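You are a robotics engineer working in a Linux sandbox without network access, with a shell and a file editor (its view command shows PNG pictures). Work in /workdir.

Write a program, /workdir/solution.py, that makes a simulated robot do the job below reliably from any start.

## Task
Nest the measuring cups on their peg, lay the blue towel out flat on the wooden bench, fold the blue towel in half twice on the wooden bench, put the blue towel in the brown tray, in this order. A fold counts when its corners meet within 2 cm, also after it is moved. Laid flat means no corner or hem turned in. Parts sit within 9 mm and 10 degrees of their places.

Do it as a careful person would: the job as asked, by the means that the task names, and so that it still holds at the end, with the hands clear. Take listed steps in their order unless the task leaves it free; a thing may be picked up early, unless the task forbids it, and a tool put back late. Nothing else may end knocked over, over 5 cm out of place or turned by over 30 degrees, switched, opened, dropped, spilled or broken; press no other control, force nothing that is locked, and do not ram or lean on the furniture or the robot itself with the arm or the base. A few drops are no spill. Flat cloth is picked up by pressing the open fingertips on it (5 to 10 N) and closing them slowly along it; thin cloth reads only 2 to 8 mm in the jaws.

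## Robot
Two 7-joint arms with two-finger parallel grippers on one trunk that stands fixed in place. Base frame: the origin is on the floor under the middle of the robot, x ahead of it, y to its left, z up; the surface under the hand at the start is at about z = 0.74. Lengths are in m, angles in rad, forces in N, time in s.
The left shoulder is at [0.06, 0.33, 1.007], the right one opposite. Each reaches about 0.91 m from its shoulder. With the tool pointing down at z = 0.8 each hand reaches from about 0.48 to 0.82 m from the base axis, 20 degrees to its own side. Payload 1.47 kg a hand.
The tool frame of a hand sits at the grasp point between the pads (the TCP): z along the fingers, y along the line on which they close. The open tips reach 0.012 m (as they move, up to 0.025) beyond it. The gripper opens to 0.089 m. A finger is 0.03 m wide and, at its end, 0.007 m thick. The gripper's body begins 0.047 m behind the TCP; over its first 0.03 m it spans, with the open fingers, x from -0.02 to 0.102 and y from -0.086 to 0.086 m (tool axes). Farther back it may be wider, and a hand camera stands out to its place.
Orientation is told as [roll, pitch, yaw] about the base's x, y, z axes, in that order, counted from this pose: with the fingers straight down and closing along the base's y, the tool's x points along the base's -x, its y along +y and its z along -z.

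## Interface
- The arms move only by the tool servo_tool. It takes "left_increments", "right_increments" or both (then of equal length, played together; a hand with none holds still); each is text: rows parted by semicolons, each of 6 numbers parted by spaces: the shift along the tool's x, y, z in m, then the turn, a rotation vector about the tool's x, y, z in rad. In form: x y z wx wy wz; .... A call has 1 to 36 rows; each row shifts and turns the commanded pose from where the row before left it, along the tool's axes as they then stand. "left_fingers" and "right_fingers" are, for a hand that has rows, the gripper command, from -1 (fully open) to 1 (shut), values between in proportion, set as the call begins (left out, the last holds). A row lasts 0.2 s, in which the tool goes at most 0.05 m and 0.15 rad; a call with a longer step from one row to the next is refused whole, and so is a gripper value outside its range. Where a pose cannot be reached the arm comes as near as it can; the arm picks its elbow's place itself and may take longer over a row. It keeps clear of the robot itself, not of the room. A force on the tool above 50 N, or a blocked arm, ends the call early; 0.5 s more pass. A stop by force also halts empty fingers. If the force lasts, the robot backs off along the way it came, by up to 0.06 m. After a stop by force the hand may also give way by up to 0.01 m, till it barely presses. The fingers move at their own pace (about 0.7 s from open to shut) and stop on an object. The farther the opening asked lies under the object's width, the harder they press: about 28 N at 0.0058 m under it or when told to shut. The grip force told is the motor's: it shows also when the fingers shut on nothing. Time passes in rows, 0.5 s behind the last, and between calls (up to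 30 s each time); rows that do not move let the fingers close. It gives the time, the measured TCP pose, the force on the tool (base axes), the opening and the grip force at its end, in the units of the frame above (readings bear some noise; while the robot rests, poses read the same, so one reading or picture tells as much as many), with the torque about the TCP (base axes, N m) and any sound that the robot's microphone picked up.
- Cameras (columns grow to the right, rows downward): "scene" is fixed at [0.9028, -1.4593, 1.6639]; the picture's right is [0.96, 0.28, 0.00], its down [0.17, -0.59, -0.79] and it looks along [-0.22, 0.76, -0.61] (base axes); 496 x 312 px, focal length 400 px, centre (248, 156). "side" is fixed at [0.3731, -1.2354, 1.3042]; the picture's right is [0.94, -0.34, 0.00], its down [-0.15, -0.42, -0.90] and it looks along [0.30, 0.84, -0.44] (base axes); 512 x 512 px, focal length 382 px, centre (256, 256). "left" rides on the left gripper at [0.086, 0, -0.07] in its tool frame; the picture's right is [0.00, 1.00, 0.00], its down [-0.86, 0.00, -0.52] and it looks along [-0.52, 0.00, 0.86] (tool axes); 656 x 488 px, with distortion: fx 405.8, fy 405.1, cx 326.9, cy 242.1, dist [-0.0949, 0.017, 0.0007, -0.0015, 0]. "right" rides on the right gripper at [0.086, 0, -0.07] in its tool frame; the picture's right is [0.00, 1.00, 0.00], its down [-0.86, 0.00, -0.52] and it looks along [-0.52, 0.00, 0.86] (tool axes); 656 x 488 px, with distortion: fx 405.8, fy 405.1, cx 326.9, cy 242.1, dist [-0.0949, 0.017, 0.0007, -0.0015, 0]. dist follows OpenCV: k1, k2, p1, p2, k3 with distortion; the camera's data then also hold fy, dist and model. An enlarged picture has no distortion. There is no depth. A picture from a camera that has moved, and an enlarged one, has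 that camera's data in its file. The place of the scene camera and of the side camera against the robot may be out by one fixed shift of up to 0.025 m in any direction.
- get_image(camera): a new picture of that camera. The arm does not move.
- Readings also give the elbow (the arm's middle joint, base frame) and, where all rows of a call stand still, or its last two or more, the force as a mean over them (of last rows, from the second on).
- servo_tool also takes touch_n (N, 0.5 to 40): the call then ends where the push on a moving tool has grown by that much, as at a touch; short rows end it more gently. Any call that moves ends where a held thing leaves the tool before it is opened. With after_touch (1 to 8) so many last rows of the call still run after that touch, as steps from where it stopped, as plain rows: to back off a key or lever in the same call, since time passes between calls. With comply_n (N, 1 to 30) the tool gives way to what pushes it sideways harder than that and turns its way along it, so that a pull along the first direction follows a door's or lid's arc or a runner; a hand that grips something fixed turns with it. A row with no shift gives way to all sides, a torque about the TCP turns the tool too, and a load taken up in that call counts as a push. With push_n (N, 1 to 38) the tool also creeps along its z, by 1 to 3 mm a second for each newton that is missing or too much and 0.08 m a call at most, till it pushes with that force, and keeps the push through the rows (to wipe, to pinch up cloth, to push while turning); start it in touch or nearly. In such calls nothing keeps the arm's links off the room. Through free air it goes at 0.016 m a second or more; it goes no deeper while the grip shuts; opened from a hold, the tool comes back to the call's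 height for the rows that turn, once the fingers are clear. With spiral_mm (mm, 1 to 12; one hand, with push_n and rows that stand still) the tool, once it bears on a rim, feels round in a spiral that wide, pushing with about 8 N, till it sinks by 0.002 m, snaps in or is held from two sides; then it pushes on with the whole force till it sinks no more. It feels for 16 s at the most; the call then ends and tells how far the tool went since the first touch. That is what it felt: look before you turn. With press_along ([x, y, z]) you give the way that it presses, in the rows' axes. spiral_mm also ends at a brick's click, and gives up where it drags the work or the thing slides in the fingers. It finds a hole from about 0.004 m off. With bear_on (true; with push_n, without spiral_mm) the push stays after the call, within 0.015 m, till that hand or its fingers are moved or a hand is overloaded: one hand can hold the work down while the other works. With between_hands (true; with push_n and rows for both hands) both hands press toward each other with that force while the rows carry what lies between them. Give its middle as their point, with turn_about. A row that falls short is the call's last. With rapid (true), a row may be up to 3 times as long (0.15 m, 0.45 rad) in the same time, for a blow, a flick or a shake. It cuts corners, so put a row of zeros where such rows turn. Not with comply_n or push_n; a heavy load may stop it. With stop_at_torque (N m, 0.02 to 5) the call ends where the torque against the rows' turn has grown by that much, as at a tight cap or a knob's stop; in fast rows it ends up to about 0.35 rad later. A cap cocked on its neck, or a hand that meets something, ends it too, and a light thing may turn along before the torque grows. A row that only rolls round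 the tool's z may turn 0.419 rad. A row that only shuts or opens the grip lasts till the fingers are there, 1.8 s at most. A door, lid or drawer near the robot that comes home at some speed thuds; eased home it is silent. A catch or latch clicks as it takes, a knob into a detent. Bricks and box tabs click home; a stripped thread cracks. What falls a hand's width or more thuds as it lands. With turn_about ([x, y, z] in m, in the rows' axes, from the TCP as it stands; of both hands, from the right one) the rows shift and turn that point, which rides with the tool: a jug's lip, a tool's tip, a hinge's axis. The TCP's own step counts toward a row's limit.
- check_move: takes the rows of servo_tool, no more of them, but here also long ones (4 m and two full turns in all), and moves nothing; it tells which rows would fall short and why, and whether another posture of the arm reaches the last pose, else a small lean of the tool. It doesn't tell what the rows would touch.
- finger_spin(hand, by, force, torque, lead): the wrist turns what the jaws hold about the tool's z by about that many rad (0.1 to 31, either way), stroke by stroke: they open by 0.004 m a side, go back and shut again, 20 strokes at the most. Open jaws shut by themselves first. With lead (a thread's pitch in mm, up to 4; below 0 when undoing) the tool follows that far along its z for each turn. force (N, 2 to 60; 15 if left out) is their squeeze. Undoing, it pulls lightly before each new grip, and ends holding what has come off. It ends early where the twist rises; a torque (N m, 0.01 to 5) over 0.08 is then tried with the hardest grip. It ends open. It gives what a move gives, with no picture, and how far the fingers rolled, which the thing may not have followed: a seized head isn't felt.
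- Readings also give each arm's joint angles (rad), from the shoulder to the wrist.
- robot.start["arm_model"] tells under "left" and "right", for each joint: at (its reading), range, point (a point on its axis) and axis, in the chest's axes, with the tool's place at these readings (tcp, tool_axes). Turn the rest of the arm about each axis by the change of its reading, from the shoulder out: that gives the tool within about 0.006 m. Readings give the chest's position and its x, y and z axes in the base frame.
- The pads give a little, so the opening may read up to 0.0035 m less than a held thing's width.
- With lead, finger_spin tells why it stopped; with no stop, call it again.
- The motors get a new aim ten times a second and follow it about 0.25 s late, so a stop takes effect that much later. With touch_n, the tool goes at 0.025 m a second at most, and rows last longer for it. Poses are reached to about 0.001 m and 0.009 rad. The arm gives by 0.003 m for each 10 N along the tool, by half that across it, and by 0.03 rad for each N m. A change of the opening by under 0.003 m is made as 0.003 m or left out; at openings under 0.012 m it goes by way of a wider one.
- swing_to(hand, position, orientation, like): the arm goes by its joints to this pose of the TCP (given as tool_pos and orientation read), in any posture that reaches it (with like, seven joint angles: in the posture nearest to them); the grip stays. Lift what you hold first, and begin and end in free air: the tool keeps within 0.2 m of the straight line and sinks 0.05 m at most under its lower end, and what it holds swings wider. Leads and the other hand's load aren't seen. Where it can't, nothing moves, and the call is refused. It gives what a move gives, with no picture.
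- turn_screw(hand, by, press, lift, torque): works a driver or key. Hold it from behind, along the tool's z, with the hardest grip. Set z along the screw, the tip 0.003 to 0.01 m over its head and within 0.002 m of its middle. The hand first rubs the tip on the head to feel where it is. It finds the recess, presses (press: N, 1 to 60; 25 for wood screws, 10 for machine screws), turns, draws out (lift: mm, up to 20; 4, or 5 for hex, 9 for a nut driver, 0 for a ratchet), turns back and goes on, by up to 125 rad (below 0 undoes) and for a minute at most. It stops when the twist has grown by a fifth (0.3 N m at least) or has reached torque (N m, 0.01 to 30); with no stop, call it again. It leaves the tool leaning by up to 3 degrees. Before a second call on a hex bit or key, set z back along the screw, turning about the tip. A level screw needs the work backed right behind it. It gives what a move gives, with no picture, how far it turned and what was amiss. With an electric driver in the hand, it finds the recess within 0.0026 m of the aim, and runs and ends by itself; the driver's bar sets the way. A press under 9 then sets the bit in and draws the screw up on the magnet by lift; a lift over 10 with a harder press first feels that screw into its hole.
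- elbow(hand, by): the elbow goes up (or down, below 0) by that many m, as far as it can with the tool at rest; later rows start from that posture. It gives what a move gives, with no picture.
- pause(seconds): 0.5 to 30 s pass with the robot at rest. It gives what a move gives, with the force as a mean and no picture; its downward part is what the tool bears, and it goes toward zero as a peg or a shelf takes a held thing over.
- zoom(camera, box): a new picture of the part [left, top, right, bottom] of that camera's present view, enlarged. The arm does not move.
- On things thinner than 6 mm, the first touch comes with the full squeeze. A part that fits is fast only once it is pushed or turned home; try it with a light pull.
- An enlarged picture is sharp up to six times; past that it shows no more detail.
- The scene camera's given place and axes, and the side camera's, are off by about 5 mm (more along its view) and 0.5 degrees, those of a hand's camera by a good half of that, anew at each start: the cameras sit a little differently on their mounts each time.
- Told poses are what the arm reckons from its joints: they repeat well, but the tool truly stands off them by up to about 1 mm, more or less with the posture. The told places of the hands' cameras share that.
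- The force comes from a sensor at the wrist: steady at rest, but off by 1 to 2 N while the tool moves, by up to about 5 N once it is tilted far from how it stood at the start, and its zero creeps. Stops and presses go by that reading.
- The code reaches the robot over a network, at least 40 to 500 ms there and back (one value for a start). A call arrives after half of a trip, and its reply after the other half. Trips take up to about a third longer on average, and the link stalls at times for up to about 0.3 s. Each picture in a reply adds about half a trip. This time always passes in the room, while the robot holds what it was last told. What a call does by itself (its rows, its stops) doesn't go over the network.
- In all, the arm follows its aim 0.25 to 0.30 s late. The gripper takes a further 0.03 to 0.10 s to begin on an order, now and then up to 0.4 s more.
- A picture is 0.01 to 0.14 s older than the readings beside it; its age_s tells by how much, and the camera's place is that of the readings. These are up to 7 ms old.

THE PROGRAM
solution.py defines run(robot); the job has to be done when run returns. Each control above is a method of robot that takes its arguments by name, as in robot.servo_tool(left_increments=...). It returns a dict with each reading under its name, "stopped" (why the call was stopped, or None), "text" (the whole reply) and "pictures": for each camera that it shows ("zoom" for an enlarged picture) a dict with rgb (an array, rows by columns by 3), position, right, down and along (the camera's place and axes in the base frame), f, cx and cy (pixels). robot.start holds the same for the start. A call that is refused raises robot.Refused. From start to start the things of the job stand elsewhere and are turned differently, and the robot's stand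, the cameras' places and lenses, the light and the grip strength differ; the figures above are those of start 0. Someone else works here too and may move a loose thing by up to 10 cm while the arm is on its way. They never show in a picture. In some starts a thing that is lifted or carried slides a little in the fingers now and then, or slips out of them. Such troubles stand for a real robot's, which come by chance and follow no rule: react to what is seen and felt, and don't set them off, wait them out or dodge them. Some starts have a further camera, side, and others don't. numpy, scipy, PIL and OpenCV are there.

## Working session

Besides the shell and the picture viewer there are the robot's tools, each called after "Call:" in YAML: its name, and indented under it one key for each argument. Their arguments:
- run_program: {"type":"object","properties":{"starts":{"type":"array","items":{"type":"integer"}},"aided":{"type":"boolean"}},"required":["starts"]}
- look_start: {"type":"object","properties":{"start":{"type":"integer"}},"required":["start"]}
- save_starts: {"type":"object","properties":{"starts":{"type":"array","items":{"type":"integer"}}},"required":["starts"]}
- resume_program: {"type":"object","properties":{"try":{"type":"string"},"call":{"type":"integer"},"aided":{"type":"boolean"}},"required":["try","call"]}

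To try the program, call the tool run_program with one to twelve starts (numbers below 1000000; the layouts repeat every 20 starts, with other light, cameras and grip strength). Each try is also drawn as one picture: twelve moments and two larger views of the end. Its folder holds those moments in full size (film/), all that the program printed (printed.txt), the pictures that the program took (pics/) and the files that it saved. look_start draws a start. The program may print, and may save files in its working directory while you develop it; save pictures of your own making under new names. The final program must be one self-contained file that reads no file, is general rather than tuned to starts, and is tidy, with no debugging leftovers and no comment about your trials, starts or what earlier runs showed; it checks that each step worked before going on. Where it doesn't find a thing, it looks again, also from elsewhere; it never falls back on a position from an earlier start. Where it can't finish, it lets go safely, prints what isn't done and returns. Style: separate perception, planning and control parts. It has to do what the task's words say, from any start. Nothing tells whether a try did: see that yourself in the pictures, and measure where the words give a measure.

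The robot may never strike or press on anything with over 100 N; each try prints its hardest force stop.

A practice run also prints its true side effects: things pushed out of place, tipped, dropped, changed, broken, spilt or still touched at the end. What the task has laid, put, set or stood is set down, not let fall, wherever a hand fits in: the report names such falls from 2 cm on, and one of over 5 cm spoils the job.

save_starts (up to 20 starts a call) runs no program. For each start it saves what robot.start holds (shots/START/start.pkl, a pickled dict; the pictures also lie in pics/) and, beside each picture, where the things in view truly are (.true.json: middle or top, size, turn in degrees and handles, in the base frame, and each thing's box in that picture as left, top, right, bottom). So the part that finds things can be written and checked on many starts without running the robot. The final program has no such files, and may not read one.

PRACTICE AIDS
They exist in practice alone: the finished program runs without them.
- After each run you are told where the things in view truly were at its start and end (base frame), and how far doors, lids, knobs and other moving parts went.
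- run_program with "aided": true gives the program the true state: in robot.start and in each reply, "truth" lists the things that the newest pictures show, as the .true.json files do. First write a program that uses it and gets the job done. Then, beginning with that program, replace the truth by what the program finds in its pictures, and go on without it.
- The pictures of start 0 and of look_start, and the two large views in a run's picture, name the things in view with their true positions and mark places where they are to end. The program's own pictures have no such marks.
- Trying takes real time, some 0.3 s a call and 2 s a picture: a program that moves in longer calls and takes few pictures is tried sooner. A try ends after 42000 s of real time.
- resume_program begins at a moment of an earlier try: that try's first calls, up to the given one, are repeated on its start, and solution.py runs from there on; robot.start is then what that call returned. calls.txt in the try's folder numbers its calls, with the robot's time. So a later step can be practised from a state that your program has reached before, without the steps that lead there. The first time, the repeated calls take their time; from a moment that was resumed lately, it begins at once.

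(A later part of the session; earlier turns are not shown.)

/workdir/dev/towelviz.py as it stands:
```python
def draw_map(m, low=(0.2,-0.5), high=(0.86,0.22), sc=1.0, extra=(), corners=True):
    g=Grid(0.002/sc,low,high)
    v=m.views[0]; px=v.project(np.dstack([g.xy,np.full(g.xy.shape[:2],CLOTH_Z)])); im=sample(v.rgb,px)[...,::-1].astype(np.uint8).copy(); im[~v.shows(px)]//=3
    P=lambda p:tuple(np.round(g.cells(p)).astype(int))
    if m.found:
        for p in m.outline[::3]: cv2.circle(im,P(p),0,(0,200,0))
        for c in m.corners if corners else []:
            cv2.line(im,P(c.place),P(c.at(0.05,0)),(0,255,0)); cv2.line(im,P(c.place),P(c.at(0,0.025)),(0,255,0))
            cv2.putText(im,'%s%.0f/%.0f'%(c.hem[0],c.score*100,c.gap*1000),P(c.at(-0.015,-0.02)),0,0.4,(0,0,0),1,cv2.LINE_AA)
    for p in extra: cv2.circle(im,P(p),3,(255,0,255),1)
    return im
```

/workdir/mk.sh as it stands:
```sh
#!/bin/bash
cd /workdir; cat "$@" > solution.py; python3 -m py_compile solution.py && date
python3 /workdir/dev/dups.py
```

```bash
cd /workdir; ls; wc -l src/* dev/run_t5.py dev/towel_dbg.py; cat mkt.sh sum.sh
```

```text
__pycache__
cupsum.sh
dev
fl.sh
maps.py
mk.sh
mkt.sh
pics
runs
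shots
shots.py
show.py
solution.py
src
src_bak_015
src_bak_029
src_bak_030
src_bak_032
src_bak_cups
start0
sum.sh
tmp
tools_sheet.py
   131 src/00_head.py
   248 src/20_vision.py
   227 src/30_cups.py
   104 src/35_bench.py
   188 src/37_towel.py
   138 src/40_plan.py
   173 src/42_plan_cups.py
   279 src/44_plan_towel.py
   150 src/50_control.py
   243 src/60_cupjob.py
   278 src/70_toweljob.py
    14 src/90_run.py
    56 dev/run_t5.py
    77 dev/towel_dbg.py
  2306 total
#!/bin/bash
cd /workdir; ./mk.sh src/00* src/20* src/3* src/4* src/50* src/60* src/7* src/90* dev/dbg.py dev/towelviz.py dev/towel_dbg.py "$@"
#!/bin/bash
# usage: sum.sh RUN starts...
r=$1; shift
for s in "$@"; do echo "=== $s"; grep -v '^#' runs/${r}_start$s/log.txt | sed -n '/^CUPS/,$p' | grep -v "TOWEL\|QUAD\|SHAKEN\|RESULT\|SCENE" | sed -E -e 's/^LOOK ([0-9]+) call ([0-9]+) t=([0-9]+) held \[\] area ([0-9.]+) open ([0-9.]+).*/\nL\1 c\2 t\3 open \5/' -e "s/  PINCH \{'left': /P /; s/, 'right': /\//; s/\}//" -e 's/  SPAN ([0-9.]+).*/S\1/' -e 's/ best .* faces/ f/; s/ took.*//; s/ACTION//' | tr '\n' '|' | sed -e 's/||/\n/g' -e 's/|/ /g' | cut -c1-220; echo; done
```

```bash
cd /workdir; cat src/70*
```

```text
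# ----------------------------------------------------------------------------
# Control: handling cloth
# ----------------------------------------------------------------------------
class ClothHands:
    """Looks at the towel, pinches it and carries it; held tells which hand has which pinch."""

    def __init__(self, arms, eyes, scene):
        self.arms, self.eyes, self.scene, self.models = arms, eyes, scene, arms.model
        self.held = {}

    def free(self):
        return [hand for hand in ("right", "left") if hand not in self.held]

    def tips(self, hand):
        return self.arms.pose(hand).apply(SHUT_TIPS)

    def span(self):
        return float(np.linalg.norm(self.tips("left") - self.tips("right")))

    def lift_clear(self, hands):
        lifts = {hand: 0.9 - self.arms.place(hand)[2] for hand in hands if self.arms.place(hand)[2] < 0.89}
        if lifts:
            self.arms.shift({hand: lift * UP for hand, lift in lifts.items()})

    def view(self, target, distance):
        """A view from over a point of the bench, by a hand that is free."""
        free = self.free()
        self.lift_clear(free)
        goals = {hand: rest_pose(hand) for hand in free}
        goals[free[0]] = overhead(self.models[free[0]], target, distance)
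        self.arms.reach(goals, {hand: FULL_OPENING for hand in free})
        view = self.eyes.look(free[0])
        view.hide(self.scene.parts)
        return view

    def look(self, target, distance=0.58):
        """A map of the towel about a point; with empty hands, from a second place too if a part is out of sight."""
        views = [self.view(target, distance)]
        towel = TowelMap(views, self.scene)
        if not self.held and towel.found and len(towel.hidden()) > 60:
            towel = TowelMap(views + [self.view((towel.hidden().mean(0) + towel.middle) / 2, 0.58)], self.scene)
        record(self, towel)  # DBG
        return towel

    def has(self, hand):
        return hand in self.held and self.arms.opening(hand) > 0.0007

    def holds(self):
        return all(self.has(hand) for hand in self.held)

    def set_on(self, pinches, push):
        """Brings the open fingertips down on the cloth; False if the hands do not get there."""
        openings = {pinch.hand: pinch.opening for pinch in pinches}
        goals = {**{hand: rest_pose(hand) for hand in self.free()},
                 **{pinch.hand: pinch.pose.moved(0.11 * UP) for pinch in pinches}}
        if not self.arms.reach(goals, openings):
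            log('  not reached')  # DBG
            return False
        self.arms.follow({pinch.hand: [pinch.pose.moved(0.05 * UP), pinch.pose.moved(0.008 * UP)] for pinch in pinches}, speed=0.12)
        self.arms.grip(openings, rows=4, push_n=push)
        self.held.update({pinch.hand: pinch for pinch in pinches})
        return True

    def pinch(self, pinches, push=8):
        """Pinches the cloth with one hand or two; True if every hand has some."""
        if not self.set_on(pinches, push):
            return False
        self.arms.grip({pinch.hand: 0.0 for pinch in pinches}, rows=4, push_n=push)
        self.arms.shift({pinch.hand: 0.012 * UP for pinch in pinches}, speed=0.1)
        log('  PINCH', {pinch.hand: self.arms.opening(pinch.hand) for pinch in pinches})  # DBG
        return self.holds()

    def lower(self, shift=(0.0, 0.0), **options):
        """Brings the hands that hold down to the bench."""
        return self.arms.shift({hand: at_height(shift, BENCH_Z + 0.004 - self.tips(hand)[2]) for hand in self.held}, **options)

    def let_go(self, opening=0.035):
        """Opens the hands that hold and lifts them; what they hold up is set down first."""
        if self.held:
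            if max(self.tips(hand)[2] for hand in self.held) > BENCH_Z + 0.05:
                self.lower(touch_n=4)
            self.arms.grip({hand: opening for hand in self.held})
            self.lift_clear(self.held)
        self.held = {}

    def run_through(self, stations, **options):
        """Carries the cloth through these poses, on past a stop where it slips from a hand; True if they get there."""
        def distance(station):
            return max(self.arms.pose(hand).distance_to(pose) for hand, pose in station.items())

        for _ in range(3):
            self.arms.follow({hand: [station[hand] for station in stations] for hand in stations[0]}, **options)
            if "left the tool" not in (self.arms.state["stopped"] or ""):
                break
            stations = stations[stations.index(min(stations, key=distance)) + 1:] or stations[-1:]
        return distance(stations[-1]) < 0.04

    def stretch(self, longest):
        """Draws the towel taut between the hands; gives the span."""
        apart = unit(self.tips("left") - self.tips("right"))
        self.arms.shift({hand: SIDE[hand] * apart * (longest - self.span()) / 2 for hand in HANDS}, speed=0.025, touch_n=3)
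        log('  SPAN', round(self.span(), 3), 'of', round(longest, 3), self.arms.force('left'), self.arms.force('right'))  # DBG
        self.arms.robot.towel()  # DBG
        return self.span()


# ----------------------------------------------------------------------------
# Control: laying the towel flat
# ----------------------------------------------------------------------------
class Spreading:
    """Lifts the towel by two spots of an edge and lays it down the lane; each go shows more, the last a whole hem."""

    def __init__(self, hands):
        self.hands, self.arms, self.scene, self.models = hands, hands.arms, hands.scene, hands.models
        self.missed = []  # the spots at which pinches have got nothing since the towel was last laid
        self.pleats = []  # for each go at ironing that is left, whether it is at the far hem

    def step(self, towel):
        """One go at the towel."""
        quad = Quad(towel)
        if self.pleats and quad.is_pleated():
            return self.iron(quad, self.pleats.pop(0))
        t = time.time()  # DBG
        plan = len(self.missed) < 6 and plan_spread(self.models, self.scene, towel, self.missed)
        tell_plan(self, towel, plan, time.time() - t)  # DBG
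        if plan:
            self.spread(*plan)
        else:
            self.trail(towel)
        self.hands.let_go()

    def take(self, pinches):
        """Pinches the cloth and notes where that fails."""
        taken = self.hands.pinch(pinches)
        self.missed = [] if taken else self.missed + [pinch.hold.spot for pinch in pinches if not self.hands.has(pinch.hand)]
        self.pleats = []
        return taken

    def trail(self, towel):
        """Hangs the towel from one hand and draws it out in the lane."""
        holds = [ClothHold(point + (FLAP + PINCH / 2) * way, normal(way), way) for point, way in towel.tips]
        holds += [ClothHold(towel.middle, normal(way), way) for way in np.eye(2)]
        holds.sort(key=lambda hold: sum(np.linalg.norm(hold.spot - spot) < 0.025 for spot in self.missed))
        pinch = next((pinch for hold in holds for hand in (HANDS if hold.spot[1] > -0.05 else HANDS[::-1])
                      for pinch in pinches(self.models[hand], hand, self.scene, hold)), None)
        log('ACTION trail', pinch and truth_of(self.hands, pinch.hold.spot))  # DBG
        if pinch and self.take([pinch]):
            way = [{pinch.hand: holding_pose(self.models[pinch.hand], *point, (0.0, -SIDE[pinch.hand]))}
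                   for point in plan_trail(self.scene)]
            self.arms.shift({pinch.hand: 0.2 * UP})
            self.arms.travel(way[0])
            self.arms.pause(1.0)
            self.hands.run_through(way[1:], speed=0.2)

    def spread(self, pair, lift):
        """Hangs the towel from two pinches and lays it down."""
        hands = self.hands
        if not (self.take(pair) and hands.run_through(lift)):
            return
        whole_hem = all(pinch.hold.depth for pinch in pair)
        span = hands.stretch(TOWEL_WIDTH - 2 * STYLE['side'] * whole_hem) - 0.002 if hands.holds() else hands.span()
        bed = plan_bed(self.scene, pair, span)
        body, depth, inset = trails_away(pair) * bed.axes[0], bed.size[0], FLAP + PINCH / 2
        way = plan_laying(bed.middle + (depth / 2 + 0.03) * body, bed.middle - (depth / 2 - inset) * body, depth - inset, 0.03)
        if hands.run_through([station(self.models, pair, *point, span, heading(bed.axes[1])) for point in way], speed=0.2):
            self.land(body)
            self.pleats = [body[0] < 0, body[0] < 0, body[0] > 0]

    def land(self, body):
        """Sweeps the flaps out on the bench, so that none is turned in, and draws the slack out of the body."""
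        self.hands.lower((FLAP + 0.006) * body, speed=0.06)
        self.arms.grip({hand: 0.0 for hand in HANDS}, rows=2, push_n=6)
        self.arms.shift({hand: at_height(-(FLAP + 0.012) * body, 0.0) for hand in HANDS}, speed=0.06, push_n=6)

    def iron(self, quad, far):
        """Draws out the pleat that the pinches have left along a hem."""
        moves, shut = plan_ironing(self.models, self.scene, quad, far), {hand: 0.0 for hand in HANDS}
        log('ACTION iron', 'far' if far else 'near', [np.round(m[1][:2] * 1000) for m in moves.values()])  # DBG
        if self.arms.reach({hand: start.moved(0.09 * UP) for hand, (start, _) in moves.items()}, shut):
            self.arms.follow({hand: [start.moved(0.04 * UP), start.moved(0.005 * UP)] for hand, (start, _) in moves.items()}, speed=0.12)
            self.arms.grip(shut, rows=5, push_n=5)
            self.arms.shift({hand: shift for hand, (_, shift) in moves.items()}, speed=0.04, push_n=5)
        self.hands.lift_clear(HANDS)


# ----------------------------------------------------------------------------
# Control: folding the towel and putting it away
# ----------------------------------------------------------------------------
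class Folding:
    """Folds the towel by lifting it along its middle and laying it down doubled; then draws it into the tray."""

    INSET = 0.02

    def __init__(self, hands):
        self.hands, self.arms, self.scene, self.models = hands, hands.arms, hands.scene, hands.models

    def pair(self, ends, sides, opening=PINCH):
        """Pinches at both ends of a line, the left hand's first."""
        line = unit(ends[1] - ends[0])
        return [Pinch(hand, ClothHold(end + SIDE[hand] * self.INSET * line, SIDE[hand] * line, normal(line)), side, opening)
                for hand, end, side in zip(HANDS, ends, sides)]

    def first(self, quad):
        zone = self.scene.place(Rectangle((0.57 + 0.3 * self.scene.lane, self.scene.lane), 0.3, (TOWEL_LENGTH / 2 + BRUSH, TOWEL_WIDTH)), (0.0, 0.4))
        log('ACTION fold1')  # DBG
        if self.hands.pinch(self.pair(quad.middles[[0, 2]], (1, 1))):
            return self.lay(zone.at([-BRUSH / 2, 0.0]), -zone.axes[0], TOWEL_LENGTH / 2)
        self.hands.let_go()
        return quad.middle

    def second(self, quad):
        zone = self.scene.place(Rectangle((0.43, 0.0), 0.45, (TOWEL_LENGTH / 2, TOWEL_WIDTH / 2 + BRUSH)), (0.2, 0.6), 0.02)
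        if self.pinch_doubled(quad):
            return self.lay(zone.at([0.0, -BRUSH / 2]), -zone.axes[1], TOWEL_WIDTH / 2)
        self.hands.let_go()
        return quad.middle

    def lay(self, middle, way, length):
        """Lifts the pinched towel and lays it down doubled this way, so long about this middle."""
        hands, pair = self.hands, [self.hands.held[hand] for hand in HANDS]
        drop, span = length - pair[0].opening / 2, hands.span() - 0.002
        across = heading(normal(way) * np.sign(normal(way) @ pair[1].hold.along))
        stations = [station(self.models, pair, *point, span, across, -0.35 * way)
                    for point in plan_doubling(middle - length / 2 * way, way, drop)]
        self.arms.shift({hand: (BENCH_Z + drop - 0.02 - hands.tips(hand)[2]) * UP for hand in HANDS}, speed=0.12)
        if hands.run_through(stations[:1], speed=0.12):
            self.arms.pause(1.0)
            self.arms.robot.towel()  # DBG
            hands.run_through(stations[1:], speed=0.1)
            self.arms.robot.towel()  # DBG
            self.arms.grip({hand: 0.04 for hand in HANDS})
            self.arms.shift({hand: at_height(0.035 * way, 0.01) for hand in HANDS}, speed=0.08)
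        hands.let_go(0.04)
        return middle

    def put_away(self, quad):
        """Scoops up the middle of the last fold and draws the towel after it."""
        hands, arms, tray = self.hands, self.arms, self.scene.tray
        edge = unit(quad.corners[3] - quad.corners[2])
        way = -normal(edge)
        spot = quad.middles[2] - 0.0075 * way
        pinch = Pinch("right", ClothHold(spot, edge, -way), 1, 0.045, -0.22 * way, 0.002)
        log('ACTION carry', spot, way)  # DBG
        if hands.set_on([pinch], 5):
            for opening in (0.03, 0.016, 0.0):
                follow = arms.aim["right"].moved(at_height(-way * (arms.opening("right") - opening) / 2, 0.0))
                arms.follow({"right": [follow] * (1 if opening else 3)}, openings={"right": opening}, push_n=5)
            arms.shift({"right": 0.02 * UP}, speed=0.1)
            log('  PINCH', arms.opening('right'))  # DBG
            shot(hands, 'scooped', ['right'])  # DBG
            if arms.opening("right") > 0.003:
                path = plan_drag(hands.tips("right")[:2], way, tray)
                hands.run_through([{"right": pinch.carried(self.models["right"], xy, height, angle + np.pi / 2, -0.3 * direction(angle))}
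                                   for xy, height, angle in path], speed=0.08)
                arms.robot.towel()  # DBG
                arms.grip({"right": 0.03})
                arms.shift({"right": at_height(-0.012 * tray.axes[1], 0.015)}, speed=0.08)
        hands.let_go(0.03)
        return tray.middle


class TowelJob:
    """Looks at the towel and takes the next step; where a step has gone wrong it begins anew with laying it flat."""

    def __init__(self, hands):
        self.hands, self.scene = hands, hands.scene
        self.spreading, self.folding = Spreading(hands), Folding(hands)

    def find(self, target, distance):
        """A map of the towel, which is sought about this point first; None if it is nowhere on the bench."""
        for place in [target, self.scene.bed.middle, self.scene.tray.middle, (0.7, self.scene.lane), (0.35, self.scene.lane)]:
            towel = self.hands.look(np.asarray(place), distance)
            if towel.found:
                return towel
            distance = 0.58
        return None
```

```bash
cd /workdir; cat src/00* src/37* src/44*
```

```text
"""Nest the measuring cups, lay the towel flat, fold it twice and put it in the tray."""
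from functools import cached_property, lru_cache
from itertools import combinations, product

import cv2
import numpy as np
from scipy.spatial.transform import Rotation

HANDS = ("left", "right")
SIDE = {"left": 1.0, "right": -1.0}
OTHER = {"left": "right", "right": "left"}
UP = np.array([0.0, 0.0, 1.0])
BENCH_Z = 0.74

# ----------------------------------------------------------------------------
# Geometry
# ----------------------------------------------------------------------------
FINGERS_DOWN = np.diag([-1.0, 1.0, -1.0])


def unit(v):
    v = np.asarray(v, float)
    return v / max(np.linalg.norm(v), 1e-12)


def wrap(angle):
    return (angle + np.pi) % (2 * np.pi) - np.pi


def heading(v):
    return float(np.arctan2(v[1], v[0]))


def direction(angle):
    return np.array([np.cos(angle), np.sin(angle)])


def normal(v):
    """The plane vector turned a quarter turn counterclockwise."""
    return np.array([-v[1], v[0]])


def at_height(xy, z):
    return np.array([xy[0], xy[1], z])


def turn(vector):
    return cv2.Rodrigues(np.asarray(vector, float))[0]


def turn_vector(matrix):
    return Rotation.from_matrix(matrix).as_rotvec()


def tool_axes(yaw, lean=(0.0, 0.0)):
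    """Fingers down at this yaw, then swung toward the plane vector lean by its length (rad)."""
    return turn([lean[1], -lean[0], 0.0]) @ turn([0.0, 0.0, yaw]) @ FINGERS_DOWN


class Pose:
    """A place and axes (the columns of a rotation); a * b is b, given in the frame a."""

    def __init__(self, place=(0.0, 0.0, 0.0), axes=np.eye(3)):
        self.place, self.axes = np.array(place, float), np.array(axes, float)

    def __mul__(self, other):
        return Pose(self.apply(other.place), self.axes @ other.axes)

    def apply(self, points):
        return np.asarray(points) @ self.axes.T + self.place

    def inverse(self):
        return Pose(-self.place @ self.axes, self.axes.T)

    def moved(self, shift, twist=(0.0, 0.0, 0.0)):
        """Shifted and turned along the axes of the frame it is given in."""
        return Pose(self.place + shift, turn(twist) @ self.axes)

    def offset_from(self, other):
        """The shift and twist by which the other pose is moved onto this one."""
        return np.r_[self.place - other.place, turn_vector(self.axes @ other.axes.T)]

    def toward(self, other, share):
        return self.moved(*(share * other.offset_from(self)).reshape(2, 3))

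    def angle_to(self, other):
        return float(np.linalg.norm(turn_vector(self.axes.T @ other.axes)))

    def distance_to(self, other):
        return float(np.linalg.norm(self.place - other.place))


def circle(radius, z, x=0.0, count=64):
    angles = np.arange(count) * 2 * np.pi / count
    return np.c_[x + radius * np.cos(angles), radius * np.sin(angles), np.full(count, z)]


def box(xs, ys, zs):
    return np.array([[x, y, z] for x in xs for y in ys for z in zs], float)


# ----------------------------------------------------------------------------
# The hand, in its tool frame
# ----------------------------------------------------------------------------
FULL_OPENING = 0.0888
ARM_RADIUS = 0.06
BALL = np.r_[circle(1.08, 0.0, count=8), circle(0.76, 0.76, count=8), circle(0.76, -0.76, count=8), [UP, -UP]]
HAND_BALLS = np.array([[0.086, 0, -0.07, 0.032]] + [[0, side * 0.03, z, radius] for side in (1, -1) for z, radius in
                                                    ((-0.015, 0.03), (-0.075, 0.042), (-0.125, 0.042))])
CAMERA = Pose([0.0863, 0.0, -0.0704], turn([0, -0.5434, 0]) @ turn([0, 0, np.pi / 2]))


def tip_reach(opening):
    """How far the fingertips stand beyond the TCP; they swing on links as they close."""
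    return float(np.interp(opening, [0.0, 0.02, 0.05, 0.07, FULL_OPENING], [0.0275, 0.027, 0.024, 0.0195, 0.0125]))


def finger_parts(opening):
    """The two fingers with their links, each as the corner points of a convex body."""
    tip, pad = tip_reach(opening), opening / 2
    finger = np.r_[box((-0.016, 0.016), (pad, pad + 0.009), (tip + 0.001,)),
                   box((-0.017, 0.017), (pad, pad + 0.013), (tip - 0.04,))]
    link = box((-0.019, 0.019), (pad - 0.002, pad + 0.035), (tip - 0.038, tip - 0.075))
    return [part * [1, side, 1] for part in (finger, link) for side in (1, -1)]


def hand_parts(opening):
    """The fingers, the gripper's body and the camera with its stalk."""
    return finger_parts(opening) + [box((-0.04, 0.04), (-0.066, 0.066), (-0.06, -0.15)),
                                    np.r_[box((0.066, 0.106), (-0.022, 0.022), (-0.052, -0.088)),
                                          box((0.03,), (-0.01, 0.01), (-0.115, -0.13))]]


# ----------------------------------------------------------------------------
# Perception: the towel
# ----------------------------------------------------------------------------
TOWEL_LENGTH, TOWEL_WIDTH, CLOTH_Z = 0.45, 0.336, BENCH_Z + 0.002
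BLUE, PALE, BARE = range(3)
# The stripes run along the short edges; these are the bands on both sides of each of the two hems.
HEM_BANDS = {"blue": [(-0.015, 0.0, BARE), (0.0, 0.019, BLUE), (0.019, 0.041, PALE), (0.041, 0.063, PALE)],
             "white": [(-0.015, 0.0, BARE), (0.0, 0.021, PALE), (0.021, 0.0435, BLUE), (0.0435, 0.064, PALE)]}
SURE = 0.72  # the score from which a corner counts as recognised


class Corner:
    """A corner of the towel, with the ways along its long edge and along its hem, and how well it shows.

    Its place is where the two edges would meet; gap tells how much of the tip is curled or turned in.
    """

    def __init__(self, place, inward, along, hem=None, score=0.0, gap=0.0):
        self.place, self.inward, self.along, self.hem, self.score, self.gap = place, inward, along, hem, score, gap

    def at(self, inward, along):
        return self.place + inward * self.inward + along * self.along


@lru_cache(maxsize=None)
def corner_patches(hem):
    """The patches of one colour along both edges of a corner, short of its tip, as (points, colour)."""
    def patch(inward, along):
        return np.dstack(np.meshgrid(np.linspace(*inward, 4), np.linspace(*along, 4))).reshape(-1, 2)

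    patches = [(patch((near + 0.003, far - 0.003), along), colour) for near, far, colour in HEM_BANDS[hem]
               for along in ((0.04, 0.06), (0.07, 0.095))]
    patches += [(patch((0.047, 0.06), (0.002, 0.016)), PALE), (patch((0.035, 0.06), (-0.012, -0.002)), BARE),
                (patch((-0.012, 0.025), (-0.015, -0.006)), BARE)]
    return np.array([points for points, _ in patches]), np.array([colour for _, colour in patches])


class TowelMap:
    """The towel seen from above: the colours of the bench's cells and the towel's outline among them."""

    def __init__(self, views, scene):
        self.grid, self.views = Grid(0.002, (0.16, -0.76), (1.04, 0.5)), views
        blue, pale, count = self.grid.likeness(views, CLOTH_Z, ("blue",), ("white", "grey"))
        self.seen, possible = count > 0, scene.may_be_cloth(self.grid.xy)
        blue, pale = blue * possible, pale * possible
        self.colours = np.dstack([blue, pale, np.clip(self.seen - blue - pale, 0, 1)]).astype(np.float32)
        cloth = cv2.morphologyEx((blue + pale > 0.5).astype(np.uint8), cv2.MORPH_OPEN, np.ones((3, 3), np.uint8))
        _, labels = cv2.connectedComponents(cloth)
        stripes = np.bincount(labels.ravel(), ((blue > 0.6) & (cloth > 0)).ravel())
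        self.found = stripes.max() * self.grid.step ** 2 > 0.0008
        self.mask = np.zeros_like(cloth)
        if self.found:
            contour = max(cv2.findContours((labels == stripes.argmax()).astype(np.uint8), cv2.RETR_EXTERNAL,
                                           cv2.CHAIN_APPROX_NONE)[0], key=len)
            cv2.fillPoly(self.mask, [contour], 1)
            self.outline = self.grid.points(contour[:, 0])
            self.points = self.grid.xy[self.mask > 0]
            self.middle, self.area = self.points.mean(0), len(self.points) * self.grid.step ** 2

    def colours_at(self, points):
        cells = self.grid.cells(points)
        return sample(self.colours, cells.reshape(len(cells), -1, 2)).reshape(cells.shape[:-1] + (3,))

    def gap_to(self, point):
        return float(np.linalg.norm(self.outline - point, axis=1).min())

    def covers(self, points):
        """For each point, from 0 to 1, whether it lies on the towel."""
        return sample(self.mask.astype(np.float32), self.grid.cells(points)[None])[0]

    def chord(self, start, end):
        """The length of the cloth on the line through two points."""
        way = unit(end - start)
        return 0.001 * float(self.covers(start + np.arange(-0.04, (end - start) @ way + 0.04, 0.001)[:, None] * way).sum())

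    @cached_property
    def tips(self):
        """The points at which the outline juts out, the sharpest first, each with the way into the cloth."""
        radius, tips = 0.025, []
        near = [self.points[np.linalg.norm(self.points - point, axis=1) < radius] for point in self.outline[::2]]
        shares = np.array([len(points) for points in near]) * self.grid.step ** 2 / (np.pi * radius ** 2)
        for k in np.argsort(shares):
            point = self.outline[2 * k]
            if shares[k] < 0.46 and all(np.linalg.norm(point - other) > radius for other, _ in tips):
                tips.append((point, unit(near[k].mean(0) - point)))
        return tips

    def match_corner(self, guess, hem, reach, twist):
        """The corner with this hem that shows best within reach and twist of a guess."""
        patches, colours = corner_patches(hem)
        shifts = np.dstack(np.meshgrid(*[np.linspace(-reach, reach, 7)] * 2)).reshape(-1, 2)
        frames = np.array([[guess.inward, guess.along] @ turn(-angle * UP)[:2, :2]
                           for angle in np.linspace(-twist, twist, 11)])
        points = guess.place + shifts[:, None, None, None] + (patches @ frames[:, None])
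        shown = self.colours_at(points.reshape((-1,) + points.shape[2:])).mean(2)[:, np.arange(len(colours)), colours]
        best = (shown.mean(1) + 0.3 * shown.min(1)).argmax()
        place = guess.place + shifts[best // len(frames)]
        return Corner(place, *frames[best % len(frames)], hem, float(shown[best].min()), self.gap_to(place))

    @cached_property
    def corners(self):
        """The corners that are recognised at the tips of the outline, the best first."""
        found, corners = [], []
        for point, way in self.tips:
            edges = unit(way + normal(way)), unit(way - normal(way))
            for order, hem in product((1, -1), HEM_BANDS):
                corner = Corner(point - 0.006 * way, *edges[::order])
                for reach, twist in ((0.024, 0.55), (0.008, 0.12), (0.003, 0.04)):
                    corner = self.match_corner(corner, hem, reach, twist)
                found.append(corner)
        for corner in sorted(found, key=lambda corner: 8 * corner.gap - corner.score):
            sure = corner.score > (SURE if corner.gap < 0.018 else 0.93) and corner.gap < 0.026
            if sure and all(np.linalg.norm(corner.place - other.place) > 0.035 for other in corners):
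                corners.append(corner)
        return corners

    def traces(self, point):
        """The outline from near a point on, in both senses, each with 1 if the cloth lies to its left, else -1."""
        run = np.roll(self.outline, -np.linalg.norm(self.outline - point, axis=1).argmin(), 0)
        sense = np.sign(cv2.contourArea(run.astype(np.float32), oriented=True))
        return (run, sense), (run[::-1], -sense)

    def hidden(self):
        """The points of the outline beyond which the views show nothing."""
        beside = cv2.dilate((~self.seen).astype(np.uint8), np.ones((9, 9), np.uint8))
        return self.grid.xy[(beside > 0) & (self.mask > 0)]


class Quad:
    """The four straight edges that fit the towel's outline.

    The corners are the far left, near left, near right and far right one; the sides left, near, right and far.
    """

    def __init__(self, towel):
        middle, size, angle = cv2.minAreaRect(towel.outline.astype(np.float32))
        turns = int(np.round(angle / 90))
        frame = Rectangle(middle, np.radians(angle - 90 * turns), np.roll(size, turns))
        local, lines = frame.local(towel.outline), []
        for axis, sign in ((0, 1), (1, 1), (0, -1), (1, -1)):
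            edge = (np.abs(local[:, 1 - axis]) < 0.42 * frame.size[1 - axis]) & (sign * local[:, axis] > 0)
            points = towel.outline[edge] if edge.sum() > 5 else towel.outline
            line = cv2.fitLine(points.astype(np.float32), cv2.DIST_L1, 0, 1e-4, 1e-3).ravel()
            out = normal(line[:2]) * np.sign(sign * normal(line[:2]) @ frame.axes[axis])
            lines.append(np.r_[out, out @ line[2:] + towel.grid.step / 2])
        pairs = np.stack([lines, np.roll(lines, -1, 0)], 1)
        self.corners = np.array([np.linalg.lstsq(pair[:, :2], pair[:, 2], rcond=None)[0] for pair in pairs])
        self.sides = np.linalg.norm(self.corners - np.roll(self.corners, -1, 0), axis=1)
        self.middles = (self.corners + np.roll(self.corners, -1, 0)) / 2
        self.middle = self.corners.mean(0)
        self.gaps = np.array([towel.gap_to(corner) for corner in self.corners])
        self.area = towel.area
        self.lengths = [towel.chord(*ends) for ends in np.linspace(self.corners[[0, 1]], self.corners[[3, 2]], 12)[1:-1]]
        self.widths = [towel.chord(*ends) for ends in np.linspace(self.corners[[0, 3]], self.corners[[1, 2]], 12)[1:-1]]

    def matches(self, length, width, along, across):
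        """Whether it is a full rectangle of this length (outward from the robot) and width, each within its range."""
        return all(low < min(chords) - size and max(chords) - size < high for chords, size, (low, high) in
                   ((self.lengths, length, along), (self.widths, width, across)))

    def is_flat(self):
        return self.matches(TOWEL_LENGTH, TOWEL_WIDTH, (-0.011, 0.02), (-0.011, 0.02)) and self.gaps.max() < 0.012

    def is_pleated(self):
        """Whether it lies open but for a pleat across it."""
        return self.matches(TOWEL_LENGTH, TOWEL_WIDTH, (-0.07, 0.02), (-0.015, 0.02)) and self.gaps.max() < 0.016

    def hems(self):
        """The pairs of corners at the ends of those sides that are as long as a hem, the neatest first."""
        pairs = []
        for k in np.flatnonzero(np.abs(self.sides - TOWEL_WIDTH) < 0.03):
            ends = [(k, k - 1, (k + 1) % 4), ((k + 1) % 4, (k + 2) % 4, k)]
            pairs.append([Corner(self.corners[at], *(unit(self.corners[other] - self.corners[at]) for other in others),
                                 "any", 1.0, self.gaps[at]) for at, *others in ends])
        return sorted((pair for pair in pairs if max(corner.gap for corner in pair) < 0.026),
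                      key=lambda pair: sum(corner.gap for corner in pair))


def hem_pairs(corners):
< truncated lines 313-337 >
...oard, cups
        self.parts = [part for cup in cups for part in cup.parts()]
        beside = np.concatenate([board.border()] + [(part[:, None] + circle(0.015, 0.0, count=4)).reshape(-1, 3)[::3, :2]
                                                    for part in self.parts])
        self.obstacles = np.r_[tray.border(), beside]
        self.lane = (tray.corners()[:, 1].max() + beside[:, 1].min()) / 2
        self.bed = self.place(Rectangle((max(edge + 0.035, 0.3) + TOWEL_LENGTH / 2, self.lane), 0.0,
                                        (TOWEL_LENGTH, TOWEL_WIDTH)), (-0.3, 0.3))

    def may_be_cloth(self, xy):
        return (xy[..., 0] > self.edge) & (self.board.gap(xy) > 0.004)

    def floor(self, xy):
        """The height over the bench of what bears the cloth at this point."""
        return TRAY_FLOOR * (self.tray.gap(xy) < 0) + BOARD_THICK * (self.board.gap(xy) < 0)

    def room(self, points):
        """The least gap between these points and the tray's rim, the board and the cups."""
        rim = np.maximum(np.abs(self.tray.gap(points) + 0.003) - 0.006, points[:, 2] - BENCH_Z - TRAY_HEIGHT)
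        board = np.maximum(self.board.gap(points), points[:, 2] - BENCH_Z - BOARD_THICK)
        return min(gaps.min() for gaps in [rim, board] + [cup_gap(cup, points) - 0.01 for cup in self.cups])

    def place(self, wish, angles, margin=0.035):
        """The rectangle near the wished one, with its heading in this range, that has room around it."""
        shifts = box(np.arange(-0.04, 0.13, 0.01), np.arange(-0.15, 0.15, 0.005), (0.0,))[:, :2]
        best = (np.inf, wish)
        for angle in np.linspace(*angles, 13):
            turned = Rectangle(wish.middle, angle, wish.size)
            room = np.minimum(turned.gap(self.obstacles - shifts[:, None]).min(1),
                              turned.corners()[:, 0].min() + shifts[:, 0] - self.edge)
            costs = (8 * np.maximum(margin - room, 0) + 20 * np.maximum(0.012 - room, 0) + np.abs(shifts) @ [1.0, 0.2]
                     + 0.2 * abs(angle - wish.angle))
            if costs.min() < best[0]:
                best = costs.min(), Rectangle(wish.middle + shifts[costs.argmin()], angle, wish.size)
        return best[1]


def overhead(model, target, distance):
    """A viewpoint over a point of the bench from which the picture runs along the lane."""
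    across = np.array([0.0, -model.side])
    for lean in np.arange(0.0, 0.9, 0.1):
        axes = tool_axes(heading(-across), 0.37 * across + lean * direction(model.azimuth(target)))
        pose = viewpoint(axes, at_height(target, BENCH_Z), distance * (1 - 0.15 * lean))
        if model.strain(pose) < 0.95:
            break
    return pose


def tips_pose(xy, height, camera, lean=(0.0, 0.0), opening=0.0):
    """The pose with the middle of the fingertips so high over a point of the bench and the camera to that side."""
    axes = tool_axes(heading(-np.asarray(camera)), lean)
    return Pose(at_height(xy, BENCH_Z + height) - tip_reach(opening) * axes[:, 2], axes)


def holding_pose(model, xy, height, camera, lean=np.zeros(2)):
    """The like pose of shut fingertips, which leans in or out from the wished lean as reach demands."""
    outward = direction(model.azimuth(xy))
    near = np.linalg.norm(xy - 0.25 * lean - model.shoulder[:2]) < 0.32 and height < 0.26
    for more in np.linspace(0.0, -0.6, 13) if near else np.linspace(0.0, 1.0, 21):
        pose = tips_pose(xy, height, camera, lean + more * outward)
        if model.strain(pose, wrist=False) < 0.96:
            break
    return pose


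class ClothHold:
    """A spot at which the cloth is gathered into a ridge that runs on along, toward the other hand.

    The cloth lies inward of the ridge. At a corner, depth is the length of the corner's other edge.
    """

    def __init__(self, spot, along, inward, depth=0.0):
        self.spot, self.along, self.inward, self.depth = spot, along, inward, depth

    def pads(self):
        """Points under both fingertips."""
        return self.spot + box((-0.008, 0.008), (-0.025, 0.025), (0,))[:, :2] @ [self.along, self.inward]


class Pinch:
    """A hand's grip on a hold, with its camera along the ridge (side 1) or against it (-1)."""

    def __init__(self, hand, hold, side, opening=PINCH, lean=np.zeros(2), height=0.0):
        self.hand, self.hold, self.side, self.opening, self.lean = hand, hold, side, opening, np.linalg.norm(lean)
        self.pose = tips_pose(hold.spot, height + 0.015 * self.lean, side * hold.along, lean, opening)

    def carried(self, model, xy, height, along, lean=np.zeros(2)):
        """The hand's pose when it holds the cloth there, with the ridge at this heading."""
        return holding_pose(model, np.asarray(xy), height, self.side * direction(along), lean)

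    def face(self):
        """1 if the cloth must trail away from the robot to lie with the same face up as it was pinched, else -1."""
        return SIDE[self.hand] * np.sign(self.hold.inward @ normal(self.hold.along))


def corner_hold(place, along, inward, depth):
    return ClothHold(place + (FLAP + PINCH / 2) * inward + STYLE['side'] * along, along, inward, depth)


def edge_holds(run, sense, farthest):
    """Holds on a traced outline, each with its drawback: the longer and straighter the way to it, the better."""
    for distance in np.arange(farthest, 0.17, -0.03):
        end = np.argmax(np.linalg.norm(run[:-8] - run[0], axis=1) > distance)
        if end:
            bend = np.abs((run[:end + 8] - run[0]) @ normal(unit(run[end] - run[0]))).max()
            along = unit(run[end - 12] - run[end + 7])
            inward = -sense * normal(along)
            yield 12 * max(bend - 0.008, 0.0) - distance, ClothHold(run[end] + (FLAP + PINCH / 2) * inward, along, inward)


def hold_pairs(towel):
    """The pairs of holds by which the towel may be spread, each with its drawback, the most promising first.

    Two corners of a hem lay it flat. A corner and a spot on one of its edges bring the other edge to light.
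    """
    hems = Quad(towel).hems() if towel.area > 0.85 * TOWEL_LENGTH * TOWEL_WIDTH else []
    pairs = [(8 * sum(corner.gap for corner in pair) - 1.0,
              [corner_hold(corner.place, corner.along, corner.inward, TOWEL_LENGTH) for corner in pair])
             for pair in hems + list(hem_pairs(towel.corners))]
    for corner in towel.corners:
        for run, sense in towel.traces(corner.place):
            on_hem = (run[20] - run[0]) @ (corner.along - corner.inward) > 0
            first = (corner_hold(corner.place, corner.along, corner.inward, TOWEL_LENGTH) if on_hem else
                     corner_hold(corner.place, corner.inward, corner.along, TOWEL_WIDTH))
            pairs += [(drawback + 0.35 * on_hem + 8 * corner.gap, [first, second])
                      for drawback, second in edge_holds(run, sense, 0.3 if on_hem else 0.27)]
    for rank, (point, _) in enumerate(towel.tips[:5]):
        for run, sense in towel.traces(point):
            along = unit(run[25] - run[0])
            first = ClothHold(point + 0.025 * along + 0.035 * sense * normal(along), along, sense * normal(along))
            pairs += [(drawback + 0.8 + 0.05 * rank, [first, second]) for drawback, second in edge_holds(run, sense, 0.3)]
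    off_cloth = [sum(1 - towel.covers(hold.pads()).mean() for hold in pair) for _, pair in pairs]
    return sorted(((drawback + 1.5 * off, pair) for (drawback, pair), off in zip(pairs, off_cloth)), key=lambda entry: entry[0])


def pinches(model, hand, scene, hold):
    """The ways in which a hand can take a hold, the easiest first."""
    outward, options = hold.along * np.sign(hold.along @ direction(model.azimuth(hold.spot))), []
    for side in (1, -1):
        for lean in (0.0, 0.07, 0.15, -0.15, 0.3, -0.3):
            pinch = Pinch(hand, hold, side, PINCH, lean * outward, scene.floor(hold.spot))
            strain = model.strain(pinch.pose)
            if strain < 0.99:
                tips = pinch.pose.apply([[0, 0.03, 0], [0, -0.03, 0]])
                points = pinch.pose.moved(0.004 * UP).apply(hand_points(PINCH))
                if scene.room(points) > 0.002 and tips[:, 0].min() > scene.edge - 0.005:
                    options.append((max(strain, 0.6) + 2 * abs(lean), pinch))
                break
    return [pinch for _, pinch in sorted(options, key=lambda option: option[0])]


def station(models, pair, xy, height, span, across, lean=np.zeros(2)):
    """Poses for two hands that hold an edge straight across a point, the left hand at that heading from it."""
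    return {pinch.hand: pinch.carried(models[pinch.hand], xy + SIDE[pinch.hand] * span / 2 * direction(across), height,
                                      heading(-SIDE[pinch.hand] * direction(across)), lean) for pinch in pair}


def trails_away(pair):
    """1 if the cloth is to trail from the hands away from the robot, -1 if toward it."""
    return 1 if sum(pinch.face() * (1 + pinch.hold.depth) for pinch in pair) > 0 else -1


def plan_bed(scene, pair, span):
    """Where the cloth is laid; if one corner is held, so that both hands reach the edge which comes to light."""
    corners = [pinch.hand for pinch in pair if pinch.hold.depth]
    if len(corners) == 2:
        return scene.bed
    angle = float(np.clip(3 * scene.lane - 0.05, -0.45, -0.15)) * (corners == ["right"])
    depth = min(max([TOWEL_WIDTH] + [pinch.hold.depth for pinch in pair]), 0.38)
    return scene.place(Rectangle((0.335 + 0.45 * depth, scene.lane), angle, (depth, span + 0.1)), (angle, angle))


def plan_hoist(models, scene, pair):
    """Poses by which two pinches are lifted and brought across the lane with no twist in the edge; None if too tight."""
    left, right = (pinch.hold.spot for pinch in pair)
    middle, span, across = (left + right) / 2, np.linalg.norm(left - right), heading(left - right)
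    goal = np.array([0.55 if trails_away(pair) > 0 else 0.38, scene.bed.middle[1]])
    swing = wrap(heading(scene.bed.axes[1]) - across)
    stations, wrists = [{pinch.hand: pinch.pose for pinch in pair}], []
    for share, rise in ((0.0, 0.22), (0.3, 0.45), (0.65, 0.75), (1.0, 1.0)):
        line = direction(across + share * swing) * (span - share * max(span - 0.26, 0.0))
        stations.append({})
        for pinch in pair:
            side, along = SIDE[pinch.hand], heading(pinch.hold.along)
            along += share * (swing + wrap(heading(side * (right - left)) - along))
            stations[-1][pinch.hand] = pinch.carried(models[pinch.hand], middle + share * (goal - middle) + side * line / 2,
                                                     rise * HANG, along)
    for poses in stations:
        if clearance(models, poses) < 0.012 or max(models[hand].strain(poses[hand]) for hand in HANDS) > 1.0:
            return None
        wrists.append([models[hand].posture(poses[hand])[6] for hand in HANDS])
    return stations[1:] if np.abs(np.diff(wrists, axis=0)).max() < np.pi else None


def plan_pair(models, scene, holds):
    """Pinches for the left and the right hand on two holds and the poses by which they lift them; or None."""
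    for left, right in sorted((holds, holds[::-1]), key=lambda pair: pair[1].spot[1] - pair[0].spot[1]):
        if left.spot[1] > right.spot[1] - 0.08:
            for pair in product(pinches(models["left"], "left", scene, left), pinches(models["right"], "right", scene, right)):
                lift = plan_hoist(models, scene, pair)
                if lift:
                    return pair, lift
    return None


def plan_spread(models, scene, towel, missed):
    """The best plan for a pair of holds, or None. Pinches that lean or lie where others have missed are less sure."""
    best, least = None, np.inf
    for drawback, holds in hold_pairs(towel)[:30]:
        drawback += 0.5 * sum(np.linalg.norm(hold.spot - spot) < 0.025 for hold in holds for spot in missed)
        plan = drawback < least and plan_pair(models, scene, holds)
        if plan and (cost := drawback + sum(pinch.lean for pinch in plan[0])) < least:
            best, least = plan, cost
    if best: best[0][0].cost = least  # DBG
    return best


def plan_ironing(models, scene, quad, far):
    """Poses from and to which the right hand draws the far or the near hem out while the left one holds the towel."""
    lack = np.maximum(TOWEL_LENGTH - np.array(quad.lengths), 0.0) + 1e-4
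    share = np.linspace(0, 1, 12)[1:-1] @ lack ** 2 / (lack @ lack)
    ends = (1 - share) * quad.corners[[1, 0]] + share * quad.corners[[2, 3]]
    hem, way = ends[int(far)], unit(ends[int(far)] - ends[int(not far)])
    across = normal(unit(ends[1] - ends[0]))
    pull = lack.max() + 0.004
    inward = float(np.clip(quad.corners[:, 0].min() - scene.edge - 0.04, 0.0, pull))
    drawn = pull - inward if far else inward
    moves = {"right": (hem - 0.005 * way, drawn * way),
             "left": (quad.middle - 0.07 * way + 0.06 * across, (drawn - pull) * way)}
    ends = {hand: holding_pose(models[hand], spot + shift, 0.0, SIDE[hand] * across) for hand, (spot, shift) in moves.items()}
    return {hand: (ends[hand].moved(at_height(-shift, 0.0)), at_height(shift, 0.0)) for hand, (_, shift) in moves.items()}


def plan_trail(scene):
    """Points and heights along which one hand draws the hanging towel out in the lane."""
    return [(np.array([x, scene.lane]), height) for x, height in ((0.3, 0.56), (0.33, 0.5), (0.48, 0.36), (0.72, 0.05))]


def plan_laying(start, end, drop, height):
    """Points and heights by which hanging cloth is laid down; it first touches at a flat slant."""
    return [(start, HANG - 0.03)] + [(start + along * (end - start), height + (1 - down) * (drop - height))
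                                     for along, down in ((0.06, 0.0), (0.3, 0.2), (0.7, 0.66), (1.0, 1.0))]


def plan_doubling(tail, way, drop):
    """Points and heights by which doubled cloth is brushed over the bench and laid out from its tail."""
    return [(tail + (share * (drop + BRUSH) - BRUSH) * way, height) for share, height in
            ((0.0, drop + 0.03), (0.05, drop + 0.01), (0.5, drop - 0.045), (0.85, 0.035), (1.0, 0.014))]


def plan_drag(spot, way, tray):
    """Points, heights and headings by which the folded towel is drawn, fold first, over the rim into the tray."""
    into = -tray.axes[1]
    end = tray.middle + (TOWEL_WIDTH / 4 - 0.02) * into
    lead = np.linalg.norm(end - spot) / 3
    handles = np.array([spot, spot + 0.7 * lead * way, end - 1.6 * lead * into, end])
    t = np.linspace(0, 1, 13)[:, None]
    points = np.hstack([(1 - t) ** 3, 3 * t * (1 - t) ** 2, 3 * t * t * (1 - t), t ** 3]) @ handles
    past_rim = tray.size[1] / 2 - tray.local(points)[:, 1]
    heights = np.interp(past_rim, (-0.12, -0.04, 0.03, 0.12, past_rim[-1]), (0.03, STYLE.get('lift', 0.085), STYLE.get('lift', 0.085), 0.045, 0.024))
    turned = np.interp(t[:, 0], (0.0, 0.6), (0.0, wrap(heading(into) - heading(way))))
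    return list(zip(points, heights, heading(way) + turned))[1:]
```

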